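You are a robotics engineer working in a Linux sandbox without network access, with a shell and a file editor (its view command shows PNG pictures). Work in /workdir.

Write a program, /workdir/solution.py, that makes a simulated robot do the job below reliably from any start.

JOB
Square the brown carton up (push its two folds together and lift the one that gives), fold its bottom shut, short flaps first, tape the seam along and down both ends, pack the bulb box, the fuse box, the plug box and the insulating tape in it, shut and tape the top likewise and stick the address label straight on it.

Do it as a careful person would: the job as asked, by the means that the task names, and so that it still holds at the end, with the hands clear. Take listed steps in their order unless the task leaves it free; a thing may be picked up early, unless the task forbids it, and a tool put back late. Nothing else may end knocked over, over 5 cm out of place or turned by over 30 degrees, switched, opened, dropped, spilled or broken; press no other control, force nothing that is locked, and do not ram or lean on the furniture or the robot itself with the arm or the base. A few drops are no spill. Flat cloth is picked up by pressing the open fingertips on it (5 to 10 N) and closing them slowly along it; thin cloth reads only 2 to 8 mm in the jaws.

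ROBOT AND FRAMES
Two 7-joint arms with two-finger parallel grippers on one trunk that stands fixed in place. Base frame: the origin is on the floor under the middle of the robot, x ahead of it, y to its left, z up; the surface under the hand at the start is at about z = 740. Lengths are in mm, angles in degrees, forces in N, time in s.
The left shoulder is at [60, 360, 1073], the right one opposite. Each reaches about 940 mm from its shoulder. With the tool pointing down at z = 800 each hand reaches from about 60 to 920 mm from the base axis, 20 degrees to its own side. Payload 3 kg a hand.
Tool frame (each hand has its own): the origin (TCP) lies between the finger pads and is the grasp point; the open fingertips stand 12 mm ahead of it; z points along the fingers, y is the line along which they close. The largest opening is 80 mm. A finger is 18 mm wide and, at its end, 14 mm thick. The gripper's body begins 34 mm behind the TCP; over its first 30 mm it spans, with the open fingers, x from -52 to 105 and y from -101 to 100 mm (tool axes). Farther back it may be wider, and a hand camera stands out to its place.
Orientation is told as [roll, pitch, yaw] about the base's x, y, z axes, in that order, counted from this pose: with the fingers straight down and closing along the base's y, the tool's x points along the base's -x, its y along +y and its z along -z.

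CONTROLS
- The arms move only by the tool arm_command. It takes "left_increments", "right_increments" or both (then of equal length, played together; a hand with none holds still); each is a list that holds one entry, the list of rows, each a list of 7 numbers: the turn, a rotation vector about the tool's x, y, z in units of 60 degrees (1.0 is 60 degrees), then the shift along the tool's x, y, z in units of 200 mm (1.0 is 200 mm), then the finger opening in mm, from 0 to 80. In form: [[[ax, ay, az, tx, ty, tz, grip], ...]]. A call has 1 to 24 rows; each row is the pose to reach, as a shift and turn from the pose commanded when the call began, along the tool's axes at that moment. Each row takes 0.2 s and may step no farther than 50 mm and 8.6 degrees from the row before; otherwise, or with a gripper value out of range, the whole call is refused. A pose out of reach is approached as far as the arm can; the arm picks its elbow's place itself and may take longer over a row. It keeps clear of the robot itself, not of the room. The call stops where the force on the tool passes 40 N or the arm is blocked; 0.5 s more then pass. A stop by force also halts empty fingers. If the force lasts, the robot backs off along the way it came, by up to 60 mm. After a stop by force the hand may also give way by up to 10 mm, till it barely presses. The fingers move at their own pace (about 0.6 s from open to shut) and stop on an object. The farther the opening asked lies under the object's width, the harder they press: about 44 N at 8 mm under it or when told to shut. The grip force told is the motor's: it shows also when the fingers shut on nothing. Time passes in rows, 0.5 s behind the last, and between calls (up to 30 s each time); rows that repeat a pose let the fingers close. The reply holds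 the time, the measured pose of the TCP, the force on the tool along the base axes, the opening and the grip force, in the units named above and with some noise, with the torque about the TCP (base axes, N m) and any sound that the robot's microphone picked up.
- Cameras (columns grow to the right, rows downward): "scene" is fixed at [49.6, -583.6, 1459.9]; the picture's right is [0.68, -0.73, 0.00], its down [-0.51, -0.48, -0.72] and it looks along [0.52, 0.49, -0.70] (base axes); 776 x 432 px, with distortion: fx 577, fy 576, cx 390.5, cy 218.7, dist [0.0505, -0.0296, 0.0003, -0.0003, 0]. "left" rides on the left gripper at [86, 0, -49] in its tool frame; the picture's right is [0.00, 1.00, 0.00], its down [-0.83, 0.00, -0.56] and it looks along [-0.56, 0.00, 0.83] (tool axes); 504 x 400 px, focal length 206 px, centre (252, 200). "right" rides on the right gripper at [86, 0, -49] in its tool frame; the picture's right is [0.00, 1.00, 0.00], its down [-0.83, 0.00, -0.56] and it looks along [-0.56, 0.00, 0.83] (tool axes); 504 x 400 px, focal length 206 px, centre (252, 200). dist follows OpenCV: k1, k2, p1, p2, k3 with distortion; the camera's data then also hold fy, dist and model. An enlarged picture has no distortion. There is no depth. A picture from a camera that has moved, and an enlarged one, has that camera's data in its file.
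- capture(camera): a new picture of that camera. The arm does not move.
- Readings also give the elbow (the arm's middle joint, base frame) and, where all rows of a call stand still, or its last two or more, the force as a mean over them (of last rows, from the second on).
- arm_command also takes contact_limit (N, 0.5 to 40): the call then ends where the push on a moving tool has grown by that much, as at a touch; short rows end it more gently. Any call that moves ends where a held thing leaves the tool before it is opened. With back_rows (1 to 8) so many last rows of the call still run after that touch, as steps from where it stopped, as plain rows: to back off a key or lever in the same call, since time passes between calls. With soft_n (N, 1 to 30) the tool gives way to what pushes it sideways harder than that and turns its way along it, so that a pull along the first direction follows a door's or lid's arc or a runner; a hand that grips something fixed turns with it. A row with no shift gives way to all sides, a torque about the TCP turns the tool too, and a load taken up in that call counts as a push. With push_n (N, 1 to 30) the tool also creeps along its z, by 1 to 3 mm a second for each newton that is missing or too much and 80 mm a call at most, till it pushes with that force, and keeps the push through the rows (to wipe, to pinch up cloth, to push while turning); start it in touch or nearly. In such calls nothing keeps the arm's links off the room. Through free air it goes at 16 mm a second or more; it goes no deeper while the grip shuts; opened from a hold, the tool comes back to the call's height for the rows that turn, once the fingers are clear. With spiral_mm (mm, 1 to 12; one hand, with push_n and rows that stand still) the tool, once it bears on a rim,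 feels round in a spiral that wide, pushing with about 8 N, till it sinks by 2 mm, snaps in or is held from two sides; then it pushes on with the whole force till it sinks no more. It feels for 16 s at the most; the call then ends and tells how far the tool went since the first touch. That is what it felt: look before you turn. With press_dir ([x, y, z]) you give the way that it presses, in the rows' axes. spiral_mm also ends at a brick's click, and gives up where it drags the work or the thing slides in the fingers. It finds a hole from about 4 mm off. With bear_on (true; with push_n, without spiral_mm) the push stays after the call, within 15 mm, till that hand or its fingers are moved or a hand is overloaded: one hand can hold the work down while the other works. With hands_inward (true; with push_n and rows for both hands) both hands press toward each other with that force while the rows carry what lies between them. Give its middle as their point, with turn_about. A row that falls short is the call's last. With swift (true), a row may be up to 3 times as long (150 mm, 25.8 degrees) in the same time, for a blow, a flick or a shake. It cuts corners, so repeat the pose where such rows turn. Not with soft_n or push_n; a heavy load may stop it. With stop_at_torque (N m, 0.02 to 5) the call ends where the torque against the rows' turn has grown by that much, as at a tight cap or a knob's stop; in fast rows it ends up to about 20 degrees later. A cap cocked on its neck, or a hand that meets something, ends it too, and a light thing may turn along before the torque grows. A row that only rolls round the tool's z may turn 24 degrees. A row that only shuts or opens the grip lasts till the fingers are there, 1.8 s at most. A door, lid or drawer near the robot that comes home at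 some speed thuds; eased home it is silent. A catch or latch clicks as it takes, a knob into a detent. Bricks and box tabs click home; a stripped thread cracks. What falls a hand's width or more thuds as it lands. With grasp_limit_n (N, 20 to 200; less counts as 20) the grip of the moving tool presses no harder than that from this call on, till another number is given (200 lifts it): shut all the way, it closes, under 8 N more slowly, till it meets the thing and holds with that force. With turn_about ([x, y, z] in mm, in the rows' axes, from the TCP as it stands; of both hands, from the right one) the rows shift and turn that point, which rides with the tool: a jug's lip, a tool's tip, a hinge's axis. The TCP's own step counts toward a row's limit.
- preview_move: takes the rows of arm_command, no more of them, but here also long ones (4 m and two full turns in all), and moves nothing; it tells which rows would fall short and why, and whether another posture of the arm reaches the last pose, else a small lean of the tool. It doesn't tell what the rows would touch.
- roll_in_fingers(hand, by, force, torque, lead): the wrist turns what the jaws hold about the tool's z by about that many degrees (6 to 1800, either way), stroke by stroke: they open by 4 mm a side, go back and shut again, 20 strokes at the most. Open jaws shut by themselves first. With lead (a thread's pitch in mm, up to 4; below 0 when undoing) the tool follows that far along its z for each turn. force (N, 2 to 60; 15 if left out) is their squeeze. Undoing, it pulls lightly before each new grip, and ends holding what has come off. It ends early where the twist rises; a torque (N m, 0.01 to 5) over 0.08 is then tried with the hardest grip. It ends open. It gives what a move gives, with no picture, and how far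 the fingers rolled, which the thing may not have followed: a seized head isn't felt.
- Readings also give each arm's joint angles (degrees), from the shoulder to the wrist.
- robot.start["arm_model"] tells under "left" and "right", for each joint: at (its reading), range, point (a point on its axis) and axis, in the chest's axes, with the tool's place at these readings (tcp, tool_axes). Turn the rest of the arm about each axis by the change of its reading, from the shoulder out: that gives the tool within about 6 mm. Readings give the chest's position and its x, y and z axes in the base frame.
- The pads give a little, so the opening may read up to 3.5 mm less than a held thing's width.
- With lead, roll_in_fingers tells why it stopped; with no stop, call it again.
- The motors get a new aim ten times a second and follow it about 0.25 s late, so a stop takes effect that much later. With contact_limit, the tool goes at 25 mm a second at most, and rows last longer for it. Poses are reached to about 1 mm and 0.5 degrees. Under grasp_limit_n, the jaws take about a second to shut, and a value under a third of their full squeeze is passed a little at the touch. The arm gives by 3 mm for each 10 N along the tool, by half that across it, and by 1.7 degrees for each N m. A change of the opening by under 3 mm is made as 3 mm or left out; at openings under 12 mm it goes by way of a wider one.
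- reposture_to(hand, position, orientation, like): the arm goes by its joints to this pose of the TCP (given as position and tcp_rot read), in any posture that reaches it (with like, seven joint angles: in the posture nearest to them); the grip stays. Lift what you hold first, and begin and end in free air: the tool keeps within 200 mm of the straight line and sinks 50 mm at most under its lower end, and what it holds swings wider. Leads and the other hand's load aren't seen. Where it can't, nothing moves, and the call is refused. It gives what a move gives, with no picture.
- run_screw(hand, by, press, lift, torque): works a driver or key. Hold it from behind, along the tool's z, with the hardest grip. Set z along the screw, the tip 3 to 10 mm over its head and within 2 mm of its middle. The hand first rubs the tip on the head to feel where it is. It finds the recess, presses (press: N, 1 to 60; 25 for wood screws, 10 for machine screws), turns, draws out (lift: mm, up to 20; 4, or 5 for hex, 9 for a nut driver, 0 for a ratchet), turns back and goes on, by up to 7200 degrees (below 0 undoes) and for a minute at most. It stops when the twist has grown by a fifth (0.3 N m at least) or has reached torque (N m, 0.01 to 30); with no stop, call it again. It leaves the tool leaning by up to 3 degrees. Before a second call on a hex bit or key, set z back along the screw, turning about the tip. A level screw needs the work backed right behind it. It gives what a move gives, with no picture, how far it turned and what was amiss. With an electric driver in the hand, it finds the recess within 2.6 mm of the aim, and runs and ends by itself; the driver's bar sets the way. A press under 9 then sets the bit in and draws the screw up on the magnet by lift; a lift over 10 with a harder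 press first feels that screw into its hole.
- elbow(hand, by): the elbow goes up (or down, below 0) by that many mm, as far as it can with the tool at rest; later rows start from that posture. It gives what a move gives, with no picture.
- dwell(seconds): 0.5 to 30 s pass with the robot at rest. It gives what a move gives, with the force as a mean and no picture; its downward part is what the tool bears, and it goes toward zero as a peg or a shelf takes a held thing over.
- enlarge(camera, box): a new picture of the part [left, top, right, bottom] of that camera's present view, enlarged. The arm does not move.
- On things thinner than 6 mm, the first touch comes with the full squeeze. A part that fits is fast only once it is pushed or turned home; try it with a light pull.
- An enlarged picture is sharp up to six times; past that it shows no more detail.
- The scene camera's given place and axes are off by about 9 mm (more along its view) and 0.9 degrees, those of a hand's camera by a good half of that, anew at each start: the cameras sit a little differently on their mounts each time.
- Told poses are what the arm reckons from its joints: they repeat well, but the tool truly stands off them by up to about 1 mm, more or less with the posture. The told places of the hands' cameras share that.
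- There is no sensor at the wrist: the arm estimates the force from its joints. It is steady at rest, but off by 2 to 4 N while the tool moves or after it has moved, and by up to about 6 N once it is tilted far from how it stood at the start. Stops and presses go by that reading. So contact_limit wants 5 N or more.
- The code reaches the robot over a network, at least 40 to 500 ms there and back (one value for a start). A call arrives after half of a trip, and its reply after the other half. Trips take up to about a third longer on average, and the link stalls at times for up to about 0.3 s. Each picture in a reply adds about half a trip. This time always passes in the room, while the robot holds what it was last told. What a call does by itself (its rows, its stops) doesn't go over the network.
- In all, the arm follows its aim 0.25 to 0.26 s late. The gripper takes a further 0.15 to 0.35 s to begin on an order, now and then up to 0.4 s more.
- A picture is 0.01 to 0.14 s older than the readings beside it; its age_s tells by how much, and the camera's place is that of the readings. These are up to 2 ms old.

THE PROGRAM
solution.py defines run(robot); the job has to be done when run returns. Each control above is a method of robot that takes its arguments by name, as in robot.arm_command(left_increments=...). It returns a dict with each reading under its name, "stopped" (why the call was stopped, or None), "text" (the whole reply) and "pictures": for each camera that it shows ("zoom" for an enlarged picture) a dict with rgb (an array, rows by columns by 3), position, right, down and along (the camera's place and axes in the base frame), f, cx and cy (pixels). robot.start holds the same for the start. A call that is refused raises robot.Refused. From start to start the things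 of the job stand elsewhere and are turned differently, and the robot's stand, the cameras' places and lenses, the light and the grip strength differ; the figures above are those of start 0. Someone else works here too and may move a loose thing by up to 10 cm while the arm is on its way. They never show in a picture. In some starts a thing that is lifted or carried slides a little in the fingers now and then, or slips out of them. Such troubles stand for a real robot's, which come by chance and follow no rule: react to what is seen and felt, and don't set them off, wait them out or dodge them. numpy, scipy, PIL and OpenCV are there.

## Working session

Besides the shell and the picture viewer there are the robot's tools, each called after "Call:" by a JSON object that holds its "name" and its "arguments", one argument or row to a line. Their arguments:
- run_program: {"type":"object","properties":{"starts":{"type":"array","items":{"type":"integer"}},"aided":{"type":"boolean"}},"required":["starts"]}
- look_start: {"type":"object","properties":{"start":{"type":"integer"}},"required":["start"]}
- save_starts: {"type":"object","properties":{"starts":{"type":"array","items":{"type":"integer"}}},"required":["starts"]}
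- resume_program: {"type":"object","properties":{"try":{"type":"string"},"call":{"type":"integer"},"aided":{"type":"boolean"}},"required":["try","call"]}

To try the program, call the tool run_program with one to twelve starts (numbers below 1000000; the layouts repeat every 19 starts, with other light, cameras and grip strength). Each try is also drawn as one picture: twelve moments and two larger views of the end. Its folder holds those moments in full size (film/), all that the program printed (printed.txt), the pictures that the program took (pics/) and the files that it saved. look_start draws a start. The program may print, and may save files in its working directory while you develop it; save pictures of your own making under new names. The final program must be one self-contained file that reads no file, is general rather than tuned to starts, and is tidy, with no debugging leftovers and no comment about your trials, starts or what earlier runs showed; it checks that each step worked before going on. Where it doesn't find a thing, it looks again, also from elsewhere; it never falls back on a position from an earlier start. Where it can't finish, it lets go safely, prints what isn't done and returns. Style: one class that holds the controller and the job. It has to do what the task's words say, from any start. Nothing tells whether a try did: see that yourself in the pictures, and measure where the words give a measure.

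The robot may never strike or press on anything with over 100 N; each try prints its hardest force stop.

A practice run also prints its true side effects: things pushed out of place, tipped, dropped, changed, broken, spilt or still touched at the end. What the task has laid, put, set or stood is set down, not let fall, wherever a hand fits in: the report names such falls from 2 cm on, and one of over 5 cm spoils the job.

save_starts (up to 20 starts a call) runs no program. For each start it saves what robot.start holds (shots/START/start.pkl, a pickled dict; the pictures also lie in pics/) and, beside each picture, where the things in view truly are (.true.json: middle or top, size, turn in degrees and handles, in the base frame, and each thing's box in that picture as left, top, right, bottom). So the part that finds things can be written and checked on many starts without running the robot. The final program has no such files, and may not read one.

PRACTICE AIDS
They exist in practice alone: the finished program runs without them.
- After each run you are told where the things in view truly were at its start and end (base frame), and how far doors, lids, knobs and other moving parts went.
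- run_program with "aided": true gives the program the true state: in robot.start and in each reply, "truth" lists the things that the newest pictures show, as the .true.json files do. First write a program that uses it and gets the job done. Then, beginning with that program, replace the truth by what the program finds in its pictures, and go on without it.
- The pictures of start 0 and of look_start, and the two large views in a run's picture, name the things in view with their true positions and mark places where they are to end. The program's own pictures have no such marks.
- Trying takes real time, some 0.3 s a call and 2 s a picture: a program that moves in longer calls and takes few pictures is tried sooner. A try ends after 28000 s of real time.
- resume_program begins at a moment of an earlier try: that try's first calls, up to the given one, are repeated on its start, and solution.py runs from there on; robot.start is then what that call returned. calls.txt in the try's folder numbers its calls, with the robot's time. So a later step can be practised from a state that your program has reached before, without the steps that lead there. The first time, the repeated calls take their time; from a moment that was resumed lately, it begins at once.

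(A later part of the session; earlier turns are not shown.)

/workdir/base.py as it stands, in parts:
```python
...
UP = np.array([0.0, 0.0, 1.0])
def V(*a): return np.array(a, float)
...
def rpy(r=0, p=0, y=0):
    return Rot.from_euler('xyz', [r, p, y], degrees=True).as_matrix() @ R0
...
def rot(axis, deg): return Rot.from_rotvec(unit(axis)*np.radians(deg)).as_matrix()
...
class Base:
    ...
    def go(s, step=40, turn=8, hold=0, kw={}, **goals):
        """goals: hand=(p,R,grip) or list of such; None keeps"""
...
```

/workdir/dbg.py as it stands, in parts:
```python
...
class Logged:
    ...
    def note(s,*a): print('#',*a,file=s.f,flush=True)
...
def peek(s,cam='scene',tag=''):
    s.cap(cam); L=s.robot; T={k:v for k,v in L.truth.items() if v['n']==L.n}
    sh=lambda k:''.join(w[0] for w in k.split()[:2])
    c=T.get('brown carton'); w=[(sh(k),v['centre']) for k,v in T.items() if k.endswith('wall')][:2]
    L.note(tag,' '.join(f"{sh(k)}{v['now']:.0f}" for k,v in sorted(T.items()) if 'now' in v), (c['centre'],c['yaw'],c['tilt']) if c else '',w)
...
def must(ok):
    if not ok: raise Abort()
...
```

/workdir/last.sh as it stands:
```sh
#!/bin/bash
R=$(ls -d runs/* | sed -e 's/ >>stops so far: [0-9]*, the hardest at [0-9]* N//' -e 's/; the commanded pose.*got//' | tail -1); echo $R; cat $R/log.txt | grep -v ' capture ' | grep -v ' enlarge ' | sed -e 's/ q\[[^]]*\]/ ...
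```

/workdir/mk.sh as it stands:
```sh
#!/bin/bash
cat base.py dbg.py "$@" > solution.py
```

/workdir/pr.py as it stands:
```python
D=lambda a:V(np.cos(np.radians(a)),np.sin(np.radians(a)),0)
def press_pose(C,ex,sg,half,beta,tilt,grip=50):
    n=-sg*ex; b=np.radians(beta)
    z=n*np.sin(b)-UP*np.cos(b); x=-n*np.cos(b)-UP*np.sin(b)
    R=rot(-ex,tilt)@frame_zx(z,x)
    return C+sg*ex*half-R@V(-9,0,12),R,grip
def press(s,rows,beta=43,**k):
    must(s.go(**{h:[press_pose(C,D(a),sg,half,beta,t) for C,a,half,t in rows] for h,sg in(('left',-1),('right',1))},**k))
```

View /workdir/v/a.png

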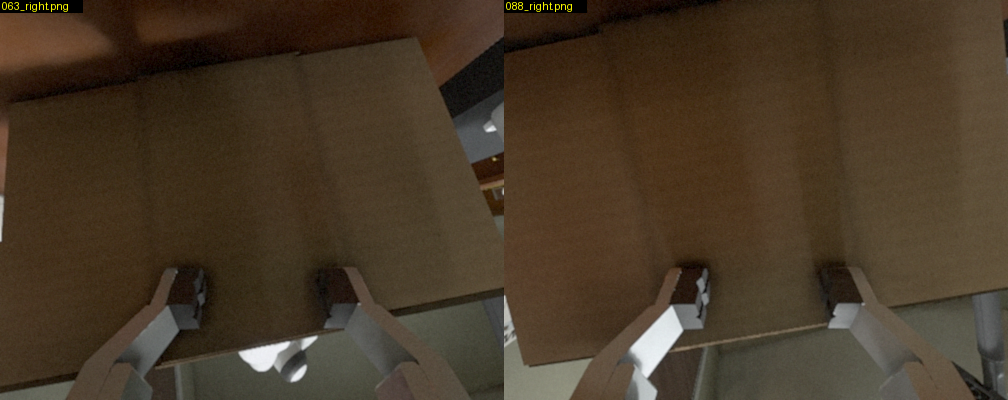

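```bash
cd /workdir && cat > e6.py <<'E'
def main(s,L):
    c=V(427,-180,740); ex=D(-83); ey=np.cross(UP,ex)
    must(s.go(right=(c+UP*120,rpy(0,0,0),0),hold=2))
    for n,a,b in (('left wall',-30,0),('left bottom flap',-30,-85),('back bottom flap',120,-85),('back wall',120,0),('back wall side',120,0)):
        R=rpy(0,0,0)
        if 'side' in n: R=R@rot([0,1,0],45)
        p=c+ex*a+ey*b+UP*(12+(9 if a<0 else 12.5)+(3 if 'side' in n else 0))
        must(s.go(right=[(s.cmd['right'][0],R),(p+UP*15,R)],hold=0))
        L.note(n)
        s.go(step=4,right=(p-UP*5,),hold=2)
        s.go(step=4,right=(p-UP*5+ex*16,),hold=1)
        s.go(step=4,right=(p-UP*5,),hold=1)
        s.go(step=8,right=(p+UP*15,))
    peek(s,'right')
E
./mk.sh pr.py e6.py
```

```text
(no output)
```

Call:
{"name": "run_program", "arguments": {
  "starts": [15],
  "aided": true
}}

```text
start 15: the program ran to its end; ended at 45 s after 27 calls; force stops 0; side effects: none; picture: runs/024_start15/film.png
truly, at the start (base frame, mm): brown carton middle [427.0, -180.0, 742.0], turned -83.0 degrees; bulb box middle [330.0, 7.0, 760.0], turned -36.0 degrees; brown carton inside top [383.0, -186.0, 818.0], turned -83.0 degrees; fuse box middle [395.0, 105.0, 752.0], turned -99.0 degrees; plug box middle [560.0, 116.0, 760.0], turned -168.0 degrees; insulating tape middle [430.0, 17.0, 749.0], turned 88.0 degrees; address label middle [575.0, -6.0, 815.0], turned -111.0 degrees; label feeder middle [599.0, -15.0, 777.0], turned -111.0 degrees; brown carton back top flap middle [533.0, -319.0, 751.0], turned to 0.0 degrees (shut 90.0, open 0.0); brown carton back wall middle [445.0, -329.0, 751.0], turned to 178.0 degrees (shut 90.0, open 0.0); box file middle [813.0, 65.0, 890.0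], turned -88.0 degrees; brown carton right top flap middle [533.0, -354.0, 744.0], turned to -0.0 degrees (shut 90.0, open 0.0); brown carton right wall middle [449.0, -364.0, 744.0], turned to 2.0 degrees (shut 90.0, open 0.0); brown carton back bottom flap middle [356.0, -340.0, 751.0], turned to 0.0 degrees (shut 90.0, open 0.0); brown carton right bottom flap middle [364.0, -374.0, 744.0], turned to -0.0 degrees (shut 90.0, open 0.0); brown carton front top flap middle [515.0, -170.0, 742.0], turned to 0.0 degrees (shut 90.0, open 0.0)
truly, at the end (base frame, mm): brown carton middle [435.0, -183.0, 742.0], turned -83.0 degrees; bulb box middle [330.0, 7.0, 760.0], turned -36.0 degrees; brown carton inside top [390.0, -189.0, 818.0], turned -83.0 degrees; fuse box middle [395.0, 105.0, 752.0], turned -99.0 degrees; plug box middle [560.0, 116.0, 760.0], turned -168.0 degrees; insulating tape middle [430.0, 17.0, 749.0], turned 88.0 degrees; address label middle [575.0, -6.0, 815.0], turned -111.0 degrees; brown carton back wall middle [452.0, -332.0, 751.0], turned to 178.0 degrees (shut 90.0, open 0.0); brown carton right wall middle [457.0, -367.0, 744.0], turned to 2.0 degrees (shut 90.0, open 0.0); brown carton back bottom flap middle [364.0, -343.0, 751.0], turned to 0.4 degrees (shut 90.0, open 0.0); brown carton back top flap middle [541.0, -321.0, 751.0], turned to 0.0 degrees (shut 90.0, open 0.0); brown carton right bottom flap middle [372.0, -377.0, 744.0], turned to 0.0 degrees (shut 90.0, open 0.0); brown carton right top flap middle [541.0, -357.0, 744.0], turned to 0.0 degrees (shut 90.0, open 0.0); brown carton front bottom flap middle [346.0, -194.0, 742.0], turned to 0.0 degrees (shut 90.0, open 0.0); brown carton left wall middle [430.0, -148.0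, 748.0], turned to 2.0 degrees (shut 90.0, open 0.0); brown carton front top flap middle [523.0, -173.0, 742.0], turned to 0.0 degrees (shut 90.0, open 0.0)
truly, parts that move: brown carton back top flap turns from 90 (shut) to 0 (open) degrees: 0 at the start, 0 to 0 on the way, 0 at the end; brown carton back wall turns from 90 (shut) to 0 (open) degrees: 178 at the start, 178 to 178 on the way, 178 at the end; brown carton right top flap turns from 90 (shut) to 0 (open) degrees: -0 at the start, -0 to -0 on the way, 0 at the end; brown carton right wall turns from 90 (shut) to 0 (open) degrees: 2 at the start, 2 to 2 on the way, 2 at the end; brown carton back bottom flap turns from 90 (shut) to 0 (open) degrees: 0 at the start, 0 to 0.5 on the way, 0.4 at the end; brown carton right bottom flap turns from 90 (shut) to 0 (open) degrees: -0 at the start, -0.1 to 0.1 on the way, 0 at the end; brown carton front top flap turns from 90 (shut) to 0 (open) degrees: 0 at the start, 0 to 0 on the way, 0 at the end; brown carton left wall turns from 90 (shut) to 0 (open) degrees: 2 at the start, 2 to 2 on the way, 2 at the end
```

```bash
cd /workdir && ./last.sh 60 | cut -c1-130
```

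```text
runs/024_start15
1 t2.2   |r [426.2 -179.9 859.6] [0.1 0.1 -0.2] F[0.1 -1.9 1.8] T[0.17 0.08 -0.03] w0.0 g21
2 t3.6   |r [422.8 -150.5 775.8] [-0.1 0.2 -0.1] F[-1.2 -0.7 3.2] T[0.18 -0.01 0.0] w0.0 g20
# left wall
3 t5.7   |r [423.2 -150.5 762.2] [-0.1 0.0 -0.2] F[-4.0 -4.3 18.9] T[0.07 0.04 0.08] w0.0 g21
4 t7.5   |r [426.3 -163.7 762.3] [0.2 -0.3 0.0] F[-1.5 6.0 16.4] T[0.03 0.19 -0.02] w0.0 g21
5 t9.3   |r [425.0 -151.4 762.3] [-0.2 -0.2 -0.3] F[0.5 -6.8 16.8] T[-0.1 -0.03 -0.04] w0.0 g20
6 t10.6   |r [422.9 -150.5 775.5] [0.0 0.1 -0.2] F[-0.3 -2.0 -0.6] T[0.11 0.22 -0.22] w0.0 g20
7 t12.0   |r [338.8 -161.5 776.4] [0.1 -0.1 -0.2] F[-0.2 -0.5 1.1] T[0.07 0.1 -0.08] w0.0 g21
# left bottom flap
8 t14.0   |r [338.7 -160.4 762.0] [-0.1 -0.1 -0.2] F[-5.0 -2.7 20.5] T[-0.12 0.01 0.02] w0.0 g21
9 t15.8   |r [341.7 -173.2 762.1] [0.3 -0.4 0.1] F[-1.9 7.5 17.6] T[-0.09 0.04 0.01] w0.0 g21
10 t17.7   |r [340.5 -162.1 761.9] [-0.2 -0.2 -0.4] F[0.0 -8.6 18.8] T[-0.1 -0.05 -0.01] w0.0 g20
11 t18.9   |r [338.6 -160.7 775.4] [0.0 0.1 -0.1] F[-0.6 -1.0 0.6] T[0.19 0.12 -0.19] w0.0 g20
12 t21.3   |r [357.1 -308.8 780.0] [0.0 0.1 -0.1] F[1.1 -0.6 0.8] T[0.07 0.05 -0.1] w0.0 g21
# back bottom flap
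13 t23.3   |r [357.0 -309.3 764.3] [0.0 -0.1 -0.2] F[-3.5 -5.2 19.1] T[0.09 0.01 0.02] w0.0 g21
14 t24.9   |r [359.8 -322.8 764.1] [0.4 -0.3 0.1] F[-0.6 5.9 17.7] T[0.15 0.13 0.06] w0.0 g21
15 t26.6   |r [358.6 -310.2 764.3] [0.0 -0.2 -0.4] F[-0.4 -6.0 17.3] T[0.14 -0.14 -0.11] w0.0 g20
16 t28.6   |r [357.2 -309.3 779.3] [0.0 0.1 -0.1] F[-0.7 -0.7 1.2] T[0.05 0.08 -0.14] w0.0 g20
17 t30.0   |r [441.1 -298.9 779.4] [0.0 0.3 -0.2] F[-0.5 -1.2 2.5] T[0.06 -0.03 -0.17] w0.0 g21
# back wall
18 t32.0   |r [442.0 -299.9 764.7] [0.1 0.0 -0.1] F[-3.5 -1.2 16.3] T[0.03 -0.03 -0.03] w0.0 g20
19 t33.6   |r [444.5 -312.6 764.6] [0.3 -0.1 0.0] F[-1.5 6.3 15.8] T[0.18 0.15 -0.08] w0.0 g21
20 t35.3   |r [443.3 -301.0 764.6] [-0.1 -0.1 -0.3] F[-0.3 -5.9 14.5] T[0.02 0.06 -0.08] w0.0 g21
21 t36.5   |r [440.9 -299.4 778.9] [0.0 0.1 -0.2] F[-0.6 -0.9 0.2] T[0.12 0.07 -0.18] w0.0 g20
22 t38.5   |r [441.3 -299.0 782.0] [0.3 45.0 0.3] F[-1.1 0.4 1.3] T[-0.24 -0.18 -0.1] w0.0 g21
# back wall side
23 t40.6   |r [441.4 -299.8 766.9] [0.2 45.2 0.3] F[-3.6 -1.0 17.6] T[-0.24 0.02 0.0] w0.0 g20
24 t42.2   |r [444.8 -312.4 767.0] [0.6 45.0 0.7] F[-2.4 7.3 17.5] T[-0.09 -0.02 0.02] w0.0 g21
25 t43.8   |r [443.8 -302.0 767.2] [-0.2 44.8 0.0] F[1.3 -8.4 17.7] T[-0.07 -0.21 -0.15] w0.0 g20
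26 t45.0   |r [441.6 -299.3 781.9] [0.3 44.9 0.3] F[-0.1 0.5 -1.3] T[-0.13 0.03 -0.15] w0.0 g20
#  bb0 bt0 bw178 fb0 ft0 lw2 rb0 rt0 rw2 ([435.0, -183.0, 742.0], -83.0, 0) [('bw', [452.0, -332.0, 751.0]), ('rw', [457.0, -367.0
```

```bash
cd /workdir; ls; cat base.py dbg.py
```

```text
base.py
dbg.py
e1.py
e2.py
e3.py
e4.py
e5.py
e6.py
gun.py
k1.py
kin.py
last.sh
lay.py
mk.sh
montage.py
pics
pr.py
runs
shots
show.py
solution.py
sq.py
start0
v
world.py
import numpy as np
import cv2
from scipy.spatial.transform import Rotation as Rot

R0 = np.diag([-1.0, 1.0, -1.0])
UP = np.array([0.0, 0.0, 1.0])
def V(*a): return np.array(a, float)
def unit(v): 
    v=np.asarray(v,float); return v/np.linalg.norm(v)
def rpy(r=0, p=0, y=0):
    return Rot.from_euler('xyz', [r, p, y], degrees=True).as_matrix() @ R0
def to_rpy(R): return Rot.from_matrix(R @ R0).as_euler('xyz', degrees=True)
def rot(axis, deg): return Rot.from_rotvec(unit(axis)*np.radians(deg)).as_matrix()
def frame(z, y):
    z=unit(z); y=np.asarray(y,float); y=unit(y-z*(y@z)); return np.column_stack([np.cross(y,z),y,z])
def frame_zx(z, x):
    z=unit(z); x=np.asarray(x,float); x=unit(x-z*(x@z)); return np.column_stack([x,np.cross(z,x),z])

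class Base:
    def __init__(s, robot):
        s.robot=robot; s.last=robot.start
        s.cmd={h:s.pose(h) for h in ('left','right')}
        s.grip={h:min(80.,float(s.last[h+'_gripper_width'])) for h in ('left','right')}
    def pose(s,h):
        return V(*s.last[h+'_position']), rpy(*s.last[h+'_tcp_rot'])
    def say(s,tag=''):
        r=s.last
        print(tag,'t',r['time'],r['stopped'] or '', *[f"\n   {h[0]} {r[h+'_position']} {r[h+'_tcp_rot']} F{r[h+'_force']} T{r[h+'_torque']} w{r[h+'_gripper_width']} g{r[h+'_grip_force']} q{[int(x) for x in r[h+'_joint angles']]}" for h in ('left','right')])
    def send(s, paths, **kw):
        """paths: hand -> list of (p,R,grip), one per row"""
        n=max(len(p) for p in paths.values())
        paths={h:p+[p[-1]]*(n-len(p)) for h,p in paths.items()}
        for i in range(0,n,24):
            args={}
            for h,path in paths.items():
                p0,Ra=s.cmd[h]
                args[h+'_increments']=[[[*map(float,np.degrees(Rot.from_matrix(Ra.T@R).as_rotvec())/60),*map(float,Ra.T@(p-p0)/200),float(g)] for p,R,g in path[i:i+24]]]
            s.last=s.robot.arm_command(**args,**kw)
            bad=bool(s.last['stopped']) or 'out of reach' in s.last['text'] or 'short' in s.last['text']
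            for h,path in paths.items():
                p,R,g=path[min(n,i+24)-1]
                s.cmd[h]=s.pose(h) if bad or 'push_n' in kw or 'soft_n' in kw else (p,R); s.grip[h]=g
            if bad: return False
        return True
    def go(s, step=40, turn=8, hold=0, kw={}, **goals):
        """goals: hand=(p,R,grip) or list of such; None keeps"""
        goals={h:(g if isinstance(g,list) else [g]) for h,g in goals.items()}
        K=max(len(g) for g in goals.values())
        cur={h:(*s.cmd[h],s.grip[h]) for h in goals}
        paths={h:[] for h in goals}
        for k in range(K):
            nxt={}; n=1
            for h,g in goals.items():
                w=g[min(k,len(g)-1)]; w=tuple(w)+(None,)*(3-len(w))
                nxt[h]=tuple(c if x is None else x for x,c in zip(w,cur[h]))
                d=np.linalg.norm(nxt[h][0]-cur[h][0]); a=np.degrees(Rot.from_matrix(cur[h][1].T@nxt[h][1]).magnitude())
                n=max(n,int(np.ceil(d/step)),int(np.ceil(a/turn)))
            for h in goals:
                rv=Rot.from_matrix(cur[h][1].T@nxt[h][1]).as_rotvec()
                for i in range(1,n+1):
                    t=i/n
                    paths[h].append((cur[h][0]+t*(np.asarray(nxt[h][0],float)-cur[h][0]),cur[h][1]@Rot.from_rotvec(rv*t).as_matrix(),nxt[h][2]))
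            cur=nxt
        for h in paths: paths[h]+= [paths[h][-1]]*hold
        return s.send(paths,**kw)
    def cap(s,c):
        return s.robot.capture(camera=c)['pictures'][c]
    def zoom(s,c,box):
        return s.robot.enlarge(camera=c,box=box)['pictures']['zoom']

def project(pic,P):
    d=np.asarray(P,float)-pic['position']
    z=d@pic['along']; x=d@pic['right']/z; y=d@pic['down']/z
    if 'dist' in pic:
        k1,k2,p1,p2,k3=pic['dist'][:5]; r=x*x+y*y; k=1+r*(k1+r*(k2+r*k3))
        x,y=x*k+2*p1*x*y+p2*(r+2*x*x), y*k+p1*(r+2*y*y)+2*p2*x*y
    return np.stack([pic['cx']+pic['f']*x,pic['cy']+pic.get('fy',pic['f'])*y],-1)
def backproject(pic,uv,n,d):
    """pixel to the plane n.x=d"""
    uv=np.asarray(uv,float); x=(uv[...,0]-pic['cx'])/pic['f']; y=(uv[...,1]-pic['cy'])/pic.get('fy',pic['f'])
    r=np.asarray(pic['along'])+x[...,None]*np.asarray(pic['right'])+y[...,None]*np.asarray(pic['down'])
    return np.asarray(pic['position'])+r*((d-np.asarray(pic['position'])@n)/(r@n))[...,None]
import pickle, json
class Logged:
    """development wrapper: logs every call"""
    def __init__(s,robot):
        s._r=robot; s.start=robot.start; s.Refused=robot.Refused; s.f=open('log.txt','w'); s.n=0; s.truth={}; s.rec=[]
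        s._t(robot.start)
    def _t(s,r):
        t=r.get('truth')
        if t:
            for x in (t['things'] if isinstance(t,dict) else t): s.truth[x['name'].replace('brown carton ','')]=dict(x,n=s.n)
    def note(s,*a): print('#',*a,file=s.f,flush=True)
    def __getattr__(s,name):
        fn=getattr(s._r,name)
        def call(**kw):
            s.n+=1
            try: r=fn(**kw)
            except Exception as e:
                print(s.n,name,'EXC',e,file=s.f,flush=True); raise
            s._t(r)
            hs=[h for h in ('left','right') if h+'_increments' in kw or kw.get('hand')==h] or (['left','right'] if name=='dwell' else [])
            o={k:v for k,v in kw.items() if 'incr' not in k}
            line=f"{s.n} {name[:7]} t{r.get('time')} {o or ''} {r.get('stopped') or ''}"
            if name!='preview_move':
                for h in hs: line+=f" |{h[0]} {r[h+'_position']} {r[h+'_tcp_rot']} F{r[h+'_force']} T{r[h+'_torque']} w{r[h+'_gripper_width']} g{r[h+'_grip_force']:.0f} q{[int(x) for x in r[h+'_joint angles']]}".replace(', ',' ')
            extra=[l for l in r['text'].split('\n') if l and not l.startswith(('time','left_','right_','chest','left joints','right joints','truth'))]
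            if extra and name not in('capture','enlarge'): line+=' >>'+' / '.join(extra)[:400]
            print(line,file=s.f,flush=True)
            return r
        return call
    def ang(s): return {k:v['now'] for k,v in s.truth.items() if 'now' in v}
def carton_frame(L):
    t=L.truth['inside']; a=np.radians(t['yaw']); ex=V(np.cos(a),np.sin(a),0); ey=np.cross(UP,ex)
    c=V(*t['top'])+45*ey; c[2]=740
    return c,ex,ey
def peek(s,cam='scene',tag=''):
    s.cap(cam); L=s.robot; T={k:v for k,v in L.truth.items() if v['n']==L.n}
    sh=lambda k:''.join(w[0] for w in k.split()[:2])
    c=T.get('brown carton'); w=[(sh(k),v['centre']) for k,v in T.items() if k.endswith('wall')][:2]
    L.note(tag,' '.join(f"{sh(k)}{v['now']:.0f}" for k,v in sorted(T.items()) if 'now' in v), (c['centre'],c['yaw'],c['tilt']) if c else '',w)
def look(s,h,target,dist,az,el,half=50,safe=900,cap=False):
    a=np.radians(az); e=np.radians(el)
    along=V(np.cos(a)*np.cos(e),np.sin(a)*np.cos(e),-np.sin(e)); right=V(-np.sin(a),np.cos(a),0); down=np.cross(along,right)
    Rc=np.column_stack([right,down,along]); Tc=np.column_stack([[0,1,0],unit([-0.8269,0,-0.5623]),unit([-0.5623,0,0.8269])])
    R=Rc@Tc.T; p=target-dist*along-R@V(86,0,-49)
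    q=s.cmd[h][0].copy(); q[2]=max(q[2],safe); q2=p.copy(); q2[2]=max(p[2],safe)
    s.go(**{h:[(q,None),(q2,R),(p,R)]})
    zoom_at(s,h,target,half)
def zoom_at(s,h,target,half):
    if h=='scene': pic=s.robot.start['pictures'].get('scene') or s.cap('scene')
    else:
        p,R=s.pose(h); pic=dict(position=p+R@V(86,0,-49),right=R@V(0,1,0),down=R@V(-.8269,0,-.5623),along=R@V(-.5623,0,.8269),f=206.2,cx=252,cy=200)
    u=project(pic,target); r=half*pic['f']/((target-pic['position'])@pic['along'])
    W,H=pic['cx']*2,pic['cy']*2; k=W/H; r=min(r,H/2-3)
    u=np.clip(u,[r*k+1,r+1],[W-r*k-8,H-r-6])
    return s.zoom(h,[u[0]-r*k,u[1]-r,u[0]+r*k,u[1]+r])
def cam_pose(target,dist,az,el):
    a=np.radians(az); e=np.radians(el)
    along=V(np.cos(a)*np.cos(e),np.sin(a)*np.cos(e),-np.sin(e)); right=V(-np.sin(a),np.cos(a),0); down=np.cross(along,right)
    Rc=np.column_stack([right,down,along]); Tc=np.column_stack([[0,1,0],unit([-0.8269,0,-0.5623]),unit([-0.5623,0,0.8269])])
    R=Rc@Tc.T; return target-dist*along-R@V(86,0,-49),R
class Abort(Exception): pass
def must(ok):
    if not ok: raise Abort()
def run(robot):
    L=Logged(robot); s=Base(L)
    try: main(s,L)
    except Abort: L.note('ABORT'); peek(s)
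```

```bash
cd /workdir; cat sq.py pr.py gun.py mk.sh last.sh show.py; cat kin.py
```

```text
def fold_pose(c,ex,th,de,bl,br,F,s1):
    a=np.radians(th-de); d=np.radians(de); r=np.radians(th)
    P1=c+ex*s1+UP*(3.2+0.5*np.sin(d)); P0=P1+220*(-ex*np.cos(d)+UP*np.sin(d)); P2=P1+150*(ex*np.cos(a)+UP*np.sin(a))
    out=[]
    for P,b,sg,e in ((P0,bl,1,9.5),(P2,br,-1,5)):
        b=np.radians(b); n=sg*ex*np.cos(b)+UP*np.sin(b); z=sg*ex*np.sin(b)-UP*np.cos(b)
        p=P-n*(8.7+3.3*min(1,np.sin(min(r,np.pi/2))*1.3))-z*e+unit(P2-P0)*sg*F/2.75
        out.append((p,frame_zx(z,-n),40))
    return out
def open_up(s,c,ex):
    l,r=fold_pose(c,ex,2,0,0,0,-16,110)
    s.go(left=(l[0]+UP*150,*l[1:]),right=(r[0]+UP*150,*r[1:]))
    s.go(step=25,left=l,right=(r[0]-UP*0,))
    l,r=fold_pose(c,ex,2,0,0,0,31,110)
    s.go(step=3,left=l,right=(r[0]-UP*0,))
    def seq(rows,step=8):
        P=[fold_pose(c,ex,*x) for x in rows]
        s.go(step=step,turn=4,left=[p[0] for p in P],right=[p[1] for p in P],hold=0)
    seq([(4,0,0,0,31,110),(7,0,0,0,28,110),(10,0,0,0,22,110),(15,1,0,0,14,110),(20,2,0,0,8,110)],4)
    seq([(30,5,3,0,5,120),(40,8,6,0,3,135),(50,12,10,0,2,150),(60,17,14,0,2,165),(70,22,18,0,2,180),(80,27,22,0,1,195),(90,32,26,0,1,210)])
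    seq([(100,35,30,0,1,225),(110,38,35,0,1,240),(120,40,40,0,1,250)])
    return seq
D=lambda a:V(np.cos(np.radians(a)),np.sin(np.radians(a)),0)
def press_pose(C,ex,sg,half,beta,tilt,grip=50):
    n=-sg*ex; b=np.radians(beta)
    z=n*np.sin(b)-UP*np.cos(b); x=-n*np.cos(b)-UP*np.sin(b)
    R=rot(-ex,tilt)@frame_zx(z,x)
    return C+sg*ex*half-R@V(-9,0,12),R,grip
def press(s,rows,beta=43,**k):
    must(s.go(**{h:[press_pose(C,D(a),sg,half,beta,t) for C,a,half,t in rows] for h,sg in(('left',-1),('right',1))},**k))
def gun_pose(Pr,T,th):
    t=np.radians(th); u=-UP*np.cos(t)+T*np.sin(t); v=-T*np.cos(t)-UP*np.sin(t)
    return Pr-194.2*u+36.5*v,np.column_stack([-u,v,np.cross(-u,v)]),0
#!/bin/bash
cat base.py dbg.py "$@" > solution.py
#!/bin/bash
R=$(ls -d runs/* | sed -e 's/ >>stops so far: [0-9]*, the hardest at [0-9]* N//' -e 's/; the commanded pose.*got//' | tail -1); echo $R; cat $R/log.txt | grep -v ' capture ' | grep -v ' enlarge ' | sed -e 's/ q\[[^]]*\]//g' -e 's/arm_com //' | tail -${1:-40}
import sys,glob,numpy as np
from PIL import Image
from montage import montage
# usage: show.py pattern cols scale gamma [slice] [run]
R=sorted(glob.glob('runs/*'))[-1] if len(sys.argv)<7 else glob.glob('runs/%s*'%sys.argv[6])[0]
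f=sorted(glob.glob(R+'/'+sys.argv[1]))
if len(sys.argv)>5: f=eval('f[%s]'%sys.argv[5]) if ':' in sys.argv[5] else [f[i] for i in eval('[%s]'%sys.argv[5])]
g=float(sys.argv[4])
montage([(255*(np.array(Image.open(x).convert('RGB'))/255)**g).astype('uint8') for x in f],'v/a.png',int(sys.argv[2]),float(sys.argv[3]),[x.split('/')[-1] for x in f])
import numpy as np, pickle, re, glob
from base import *
def rodr(a,t):
    K=np.array([[0,-a[2],a[1]],[a[2],0,-a[0]],[-a[1],a[0],0]]); return np.eye(3)+np.sin(t)*K+(1-np.cos(t))*K@K
class Arm:
    def __init__(s,start,h):
        m=start['arm_model'][h]; A=np.array(start['chest axes']).T; o=V(*start['chest position'])
        s.at=V(*m['at']); s.ax=np.array([unit(A@a) for a in m['axis']]); s.pt=np.array([o+A@p for p in m['point']])
        s.tcp=o+A@m['tcp']; s.R=A@np.array(m['tool_axes']).T; s.lo,s.hi=np.array(m['range']).T
    def fk(s,q):
        R=np.eye(3); t=np.zeros(3); ax=[];pt=[]
        for i in range(7):
            ax.append(R@s.ax[i]); pt.append(R@s.pt[i]+t)
            Ri=rodr(s.ax[i],np.radians(q[i]-s.at[i])); t=t+R@(s.pt[i]-Ri@s.pt[i]); R=R@Ri
        return R@s.tcp+t,R@s.R,np.array(ax),np.array(pt)
    def ik(s,p,R,q,it=40,avoid=1.0):
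        q=q.copy()
        for k in range(it):
            P,Q,ax,pt=s.fk(q)
            e=np.r_[(p-P)/300,Rot.from_matrix(R@Q.T).as_rotvec()]
            J=np.vstack([np.cross(ax,P-pt).T/300,ax.T])
            Ji=J.T@np.linalg.inv(J@J.T+1e-4*np.eye(6))
            g=np.exp(-(q-s.lo)/12)-np.exp(-(s.hi-q)/12)
            dq=Ji@e+(np.eye(7)-Ji@J)@g*avoid*(k<it-5)
            dq*=min(1,0.3/(np.abs(dq).max()+1e-9))
            q=np.clip(q+np.degrees(dq),s.lo,s.hi)
            if np.linalg.norm(e)<1e-3 and np.abs(dq).max()<2e-3: break
        P,Q,ax,pt=s.fk(q)
        return q,np.linalg.norm(p-P)+3*np.degrees(Rot.from_matrix(R@Q.T).magnitude())
    def margin(s,q): return np.minimum(q-s.lo,s.hi-q)
    def track(s,poses,q=None,avoid=0.3):
        q=s.at.copy() if q is None else q; out=[]
        p0,Ra=s.fk(q)[:2]
        for p,R,*_ in poses:
            rv=Rot.from_matrix(Ra.T@R).as_rotvec(); n=int(max(np.linalg.norm(p-p0)/60,np.linalg.norm(rv)/0.25))+1
            for i in range(1,n+1): q,e=s.ik(p0+(p-p0)*i/n,Ra@Rot.from_rotvec(rv*i/n).as_matrix(),q,it=14 if i<n else 30,avoid=avoid)
            out.append((q,e)); p0,Ra=p,R
        return out
ST=pickle.load(open('shots/15/start.pkl','rb')); ARM={h:Arm(ST,h) for h in('left','right')}
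def report(h,poses,q=None):
    for (q,e),P in zip(ARM[h].track(poses,q),poses):
        pt=ARM[h].fk(q)[3]
        print(h[0],P[0].round(),to_rpy(P[1]).round(),'q',q.round().astype(int),'err %.0f'%e,'marg %.0f'%ARM[h].margin(q).min(),'elbow',pt[3].round(),'wrist',pt[5].round())
from world import things
def hand_spheres(g):
    S=[]
    for k in(-1,1):
        S+=[(0,k*(g/2+6),3,10),(0,k*(g/2+16),-24,12),(0,k*92,-46,15),(0,k*70,-130,26)]
    S+=[(0,y,z,22) for y in(-82,-41,0,41,82) for z in(-55,-82)]
    S+=[(-42,0,-62,24),(92,0,-65,22),(55,0,-82,10),(0,0,-130,48),(0,0,-185,52),(0,0,-240,52)]
    return np.array(S,float)
def boxdist(P,b):
    c,half,R=b; d=np.abs((P-c)@R)-half
    return np.linalg.norm(np.maximum(d,0),axis=-1)+np.minimum(d.max(-1),0)
def obstacles(T):
    O={'table':(V(600,0,640),V(1000,1000,100),np.eye(3))}
    for n,t in T.items():
        if n.startswith(('brown','address')) or 'size' not in t: continue
        R=rot(UP,t['yaw']); c=V(*t['centre'])
        if n=='red tape gun':
            O['roll']=(c+R@V(35,7,0),V(50,50,29),R); O['handle']=(c+R@V(-94,-18,0),V(62,12,16),R); O['nose']=(c+R@V(120,-40,0),V(34,24,29),R)
        elif n=='carton leaflet':
            Rt=R@rot([1,0,0],-28); O['leaflet']=(c+R@V(0,-22,0),V(210,4,150),Rt)
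        else: O[n]=(c,V(*t['size'])/2,R)
    return O
def clearance(h,p,R,g,q,O):
    S=hand_spheres(g); P=p+S[:,:3]@R.T; r=S[:,3]
    if q is not None:
        pt=ARM[h].fk(q)[3]; P=np.vstack([P,pt[5],pt[5]*.7+pt[3]*.3,pt[5]*.35+pt[3]*.65,pt[3]]); r=np.r_[r,70,60,60,70]
    out=[]
    for n,b in O.items():
        d=boxdist(P,b)-r; out.append((round(d.min()),n,int(d.argmin())))
    return sorted(out)[:2]
def arm_spheres(h,q,g=60):
    p,R,ax,pt=ARM[h].fk(q); S=hand_spheres(g); P=[p+S[:,:3]@R.T]; r=[S[:,3]]
    t=np.linspace(0,1,6)[:,None]
    P+=[pt[5]*t+pt[3]*(1-t),pt[0]*t+pt[2]*(1-t),pt[0]-UP*333*t]; r+=[np.full(6,62),np.full(6,70),np.full(6,75)]
    return np.vstack(P),np.concatenate(r)
def armgap(ql,qr):
    a,ra=arm_spheres('left',ql); b,rb=arm_spheres('right',qr)
    return (np.linalg.norm(a[:,None]-b[None],axis=-1)-ra[:,None]-rb[None]).min()
def check(seqs,O,q0={},tags=None):
    res={h:ARM[h].track(P,q0.get(h),avoid=0.5) for h,P in seqs.items()}
    for i in range(len(next(iter(seqs.values())))):
        line=f'{tags[i] if tags else i}: '
        for h in seqs:
            q,e=res[h][i]; p,R,g=seqs[h][i]
            line+=f"{h[0]} q{q.round().astype(int)} e{e:.0f} m{ARM[h].margin(q).min():.0f} {clearance(h,p,R,g,q,O)} | "
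        if len(seqs)==2: line+='gap %.0f'%armgap(res['left'][i][0],res['right'][i][0])
        print(line)
```

```bash
cd /workdir; ls runs; ls v; ls runs/014_start15 runs/014_start15/film; python3 -c "
import json
t=json.load(open('shots/15/pics/000_scene.true.json'))
print(json.dumps(t)[:6000])"; cat e2.py e3.py
```

```text
002_start5
003_start5
004_start5
005_start5
006_start18
007_start18
008_start18
009_start18
010_start18
011_start15
012_start15
013_start15
014_start15
015_start15
016_start15
017_start15
018_start15
019_start15
020_start15
021_start15
022_start15
023_start15
024_start15
a.png
b.png
c.png
runs/014_start15:
calls.txt
film
film.png
log.txt
pics
printed.txt
solution.py

runs/014_start15/film:
00_16s.png
01_42s.png
02_53s.png
03_77s.png
04_77s.png
05_86s.png
06_86s.png
07_90s.png
08_92s.png
09_94s.png
10_98s.png
11_98s.png
{"time_s": 0.0, "things": [{"name": "brown carton", "centre": [427.0, -180.0, 742.0], "size": [220.0, 101.0, 4.0], "yaw": -83.0, "tilt": 0, "foot_top_z": [740.0, 743.0]}, {"name": "bulb box", "centre": [330.0, 7.0, 760.0], "size": [85.0, 40.0, 40.0], "yaw": -36.0, "tilt": 0, "foot_top_z": [740.0, 780.0], "box": [284, 161, 325, 189]}, {"name": "brown carton inside", "top": [383.0, -186.0, 818.0], "size": [208.0, 138.0], "yaw": -83.0}, {"name": "fuse box", "centre": [395.0, 105.0, 752.0], "size": [66.0, 42.0, 24.0], "yaw": -99.0, "tilt": 0, "foot_top_z": [740.0, 764.0], "box": [307, 131, 329, 158]}, {"name": "plug box", "centre": [560.0, 116.0, 760.0], "size": [60.0, 52.0, 40.0], "yaw": -168.0, "tilt": 0, "foot_top_z": [740.0, 780.0], "box": [361, 108, 390, 138]}, {"name": "insulating tape", "centre": [430.0, 17.0, 749.0], "size": [54.0, 53.0, 19.0], "yaw": 88.0, "tilt": 0, "foot_top_z": [740.0, 759.0], "box": [332, 154, 354, 174]}, {"name":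 "address label", "centre": [575.0, -6.0, 815.0], "size": [76.0, 114.0, 0.0], "yaw": -111.0, "tilt": 0, "foot_top_z": [814.0, 816.0], "box": [377, 122, 417, 144]}, {"name": "label feeder", "centre": [599.0, -15.0, 777.0], "size": [120.0, 118.0, 75.0], "yaw": -111.0, "tilt": 0, "foot_top_z": [740.0, 815.0], "box": [386, 118, 437, 172]}, {"name": "brown carton back top flap", "centre": [533.0, -319.0, 751.0], "handles": [[562.0, -315.0, 751.0]], "moves": "turns", "axis": [-0.12, 0.99, 0.0], "pivot": [495.0, -323.0, 751.0], "now": 0.0, "shut_open": [90.0, 0.0], "box": [403, 210, 487, 293]}, {"name": "brown carton back wall", "centre": [445.0, -329.0, 751.0], "moves": "turns", "axis": [-0.99, -0.12, 0.0], "pivot": [458.0, -438.0, 749.0], "now": 178.0, "shut_open": [90.0, 0.0], "box": [362, 222, 458, 317]}, {"name": "box file", "centre": [813.0, 65.0, 890.0], "size": [60.0, 240.0, 300.0], "yaw": -88.0, "tilt": 0, "foot_top_z": [740.0, 1040.0], "box": [465, -1, 535, 118]}, {"name": "brown carton right top flap", "centre": [533.0, -354.0, 744.0], "handles": [[563.0, -350.0, 744.0]], "moves": "turns", "axis": [0.12, -0.99, 0.03], "pivot": [495.0, -359.0, 744.0], "now": -0.0, "shut_open": [90.0, 0.0], "box": [458, 279, 485, 293]}, {"name": "brown carton right wall", "centre": [449.0, -364.0, 744.0], "moves": "turns", "axis": [-0.99, -0.12, 0.0], "pivot": [440.0, -290.0, 743.0], "now": 2.0, "shut_open": [90.0, 0.0], "box": [418, 296, 456, 317]}, {"name": "brown carton back bottom flap", "centre": [356.0, -340.0, 751.0], "handles": [[331.0, -379.0, 751.0]], "moves": "turns", "axis": [0.12, -0.99, 0.0], "pivot": [394.0, -335.0, 751.0], "now": 0.0, "shut_open": [90.0, 0.0], "box": [332, 242, 415, 333]}, {"name": "brown carton right bottom flap", "centre": [364.0, -374.0, 744.0], "handles":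 [[332.0, -354.0, 744.0]], "moves": "turns", "axis": [-0.12, 0.99, -0.03], "pivot": [402.0, -370.0, 744.0], "now": -0.0, "shut_open": [90.0, 0.0], "box": [383, 316, 415, 333]}, {"name": "brown carton front top flap", "centre": [515.0, -170.0, 742.0], "handles": [[545.0, -166.0, 742.0]], "moves": "turns", "axis": [0.12, -0.99, 0.0], "pivot": [477.0, -174.0, 742.0], "now": 0.0, "shut_open": [90.0, 0.0], "box": [396, 173, 428, 223]}]}
def run(robot):
    L=Logged(robot); s=Base(L)
    c=V(427,-180,740); a=np.radians(-83); ex=V(np.cos(a),np.sin(a),0)
    def seq(rows,step=8):
        P=[fold_pose(c,ex,*x) for x in rows]
        s.go(step=step,turn=4,left=[p[0] for p in P],right=[p[1] for p in P],hold=0)
    seq([(120,40,40,0,1,230),(130,45,45,5,1,230),(140,50,50,12,1,230)]); peek(s)
    L.dwell(seconds=20)
    seq([(130,45,45,5,1,230),(120,40,40,0,1,230),(110,35,40,0,0,230),(100,28,40,0,0,230),(90,20,40,0,0,230)]); peek(s)
    seq([(80,13,40,0,0,230)]); peek(s)
    s.go(step=5,right=(s.cmd['right'][0]+ex*20+UP*30,));peek(s)
    s.go(step=5,left=(s.cmd['left'][0]-UP*10,))
    s.go(step=5,left=(s.cmd['left'][0]-ex*30,));peek(s)
    s.go(step=25,left=(s.cmd['left'][0]-ex*50+UP*250,),right=(s.cmd['right'][0]+UP*100,))
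    L.dwell(seconds=20)
    peek(s)
def main(s,L):
    C=V(440,-297,850); H=110.5
    for beta in (43,48,54,60):
        press(s,[(C+UP*(100 if beta==43 else 0),-85,130,10)],beta)
        press(s,[(C,-85,124,10)],beta,step=25)
        press(s,[(C,-85,H,10)],beta,step=3,hold=3)
        press(s,[(C+UP*20,-85,H,10)],beta,step=5,hold=2); peek(s,'right',beta)
        press(s,[(C,-85,H,10)],beta,step=5)
        press(s,[(C,-85,124,10)],beta,step=5)
```

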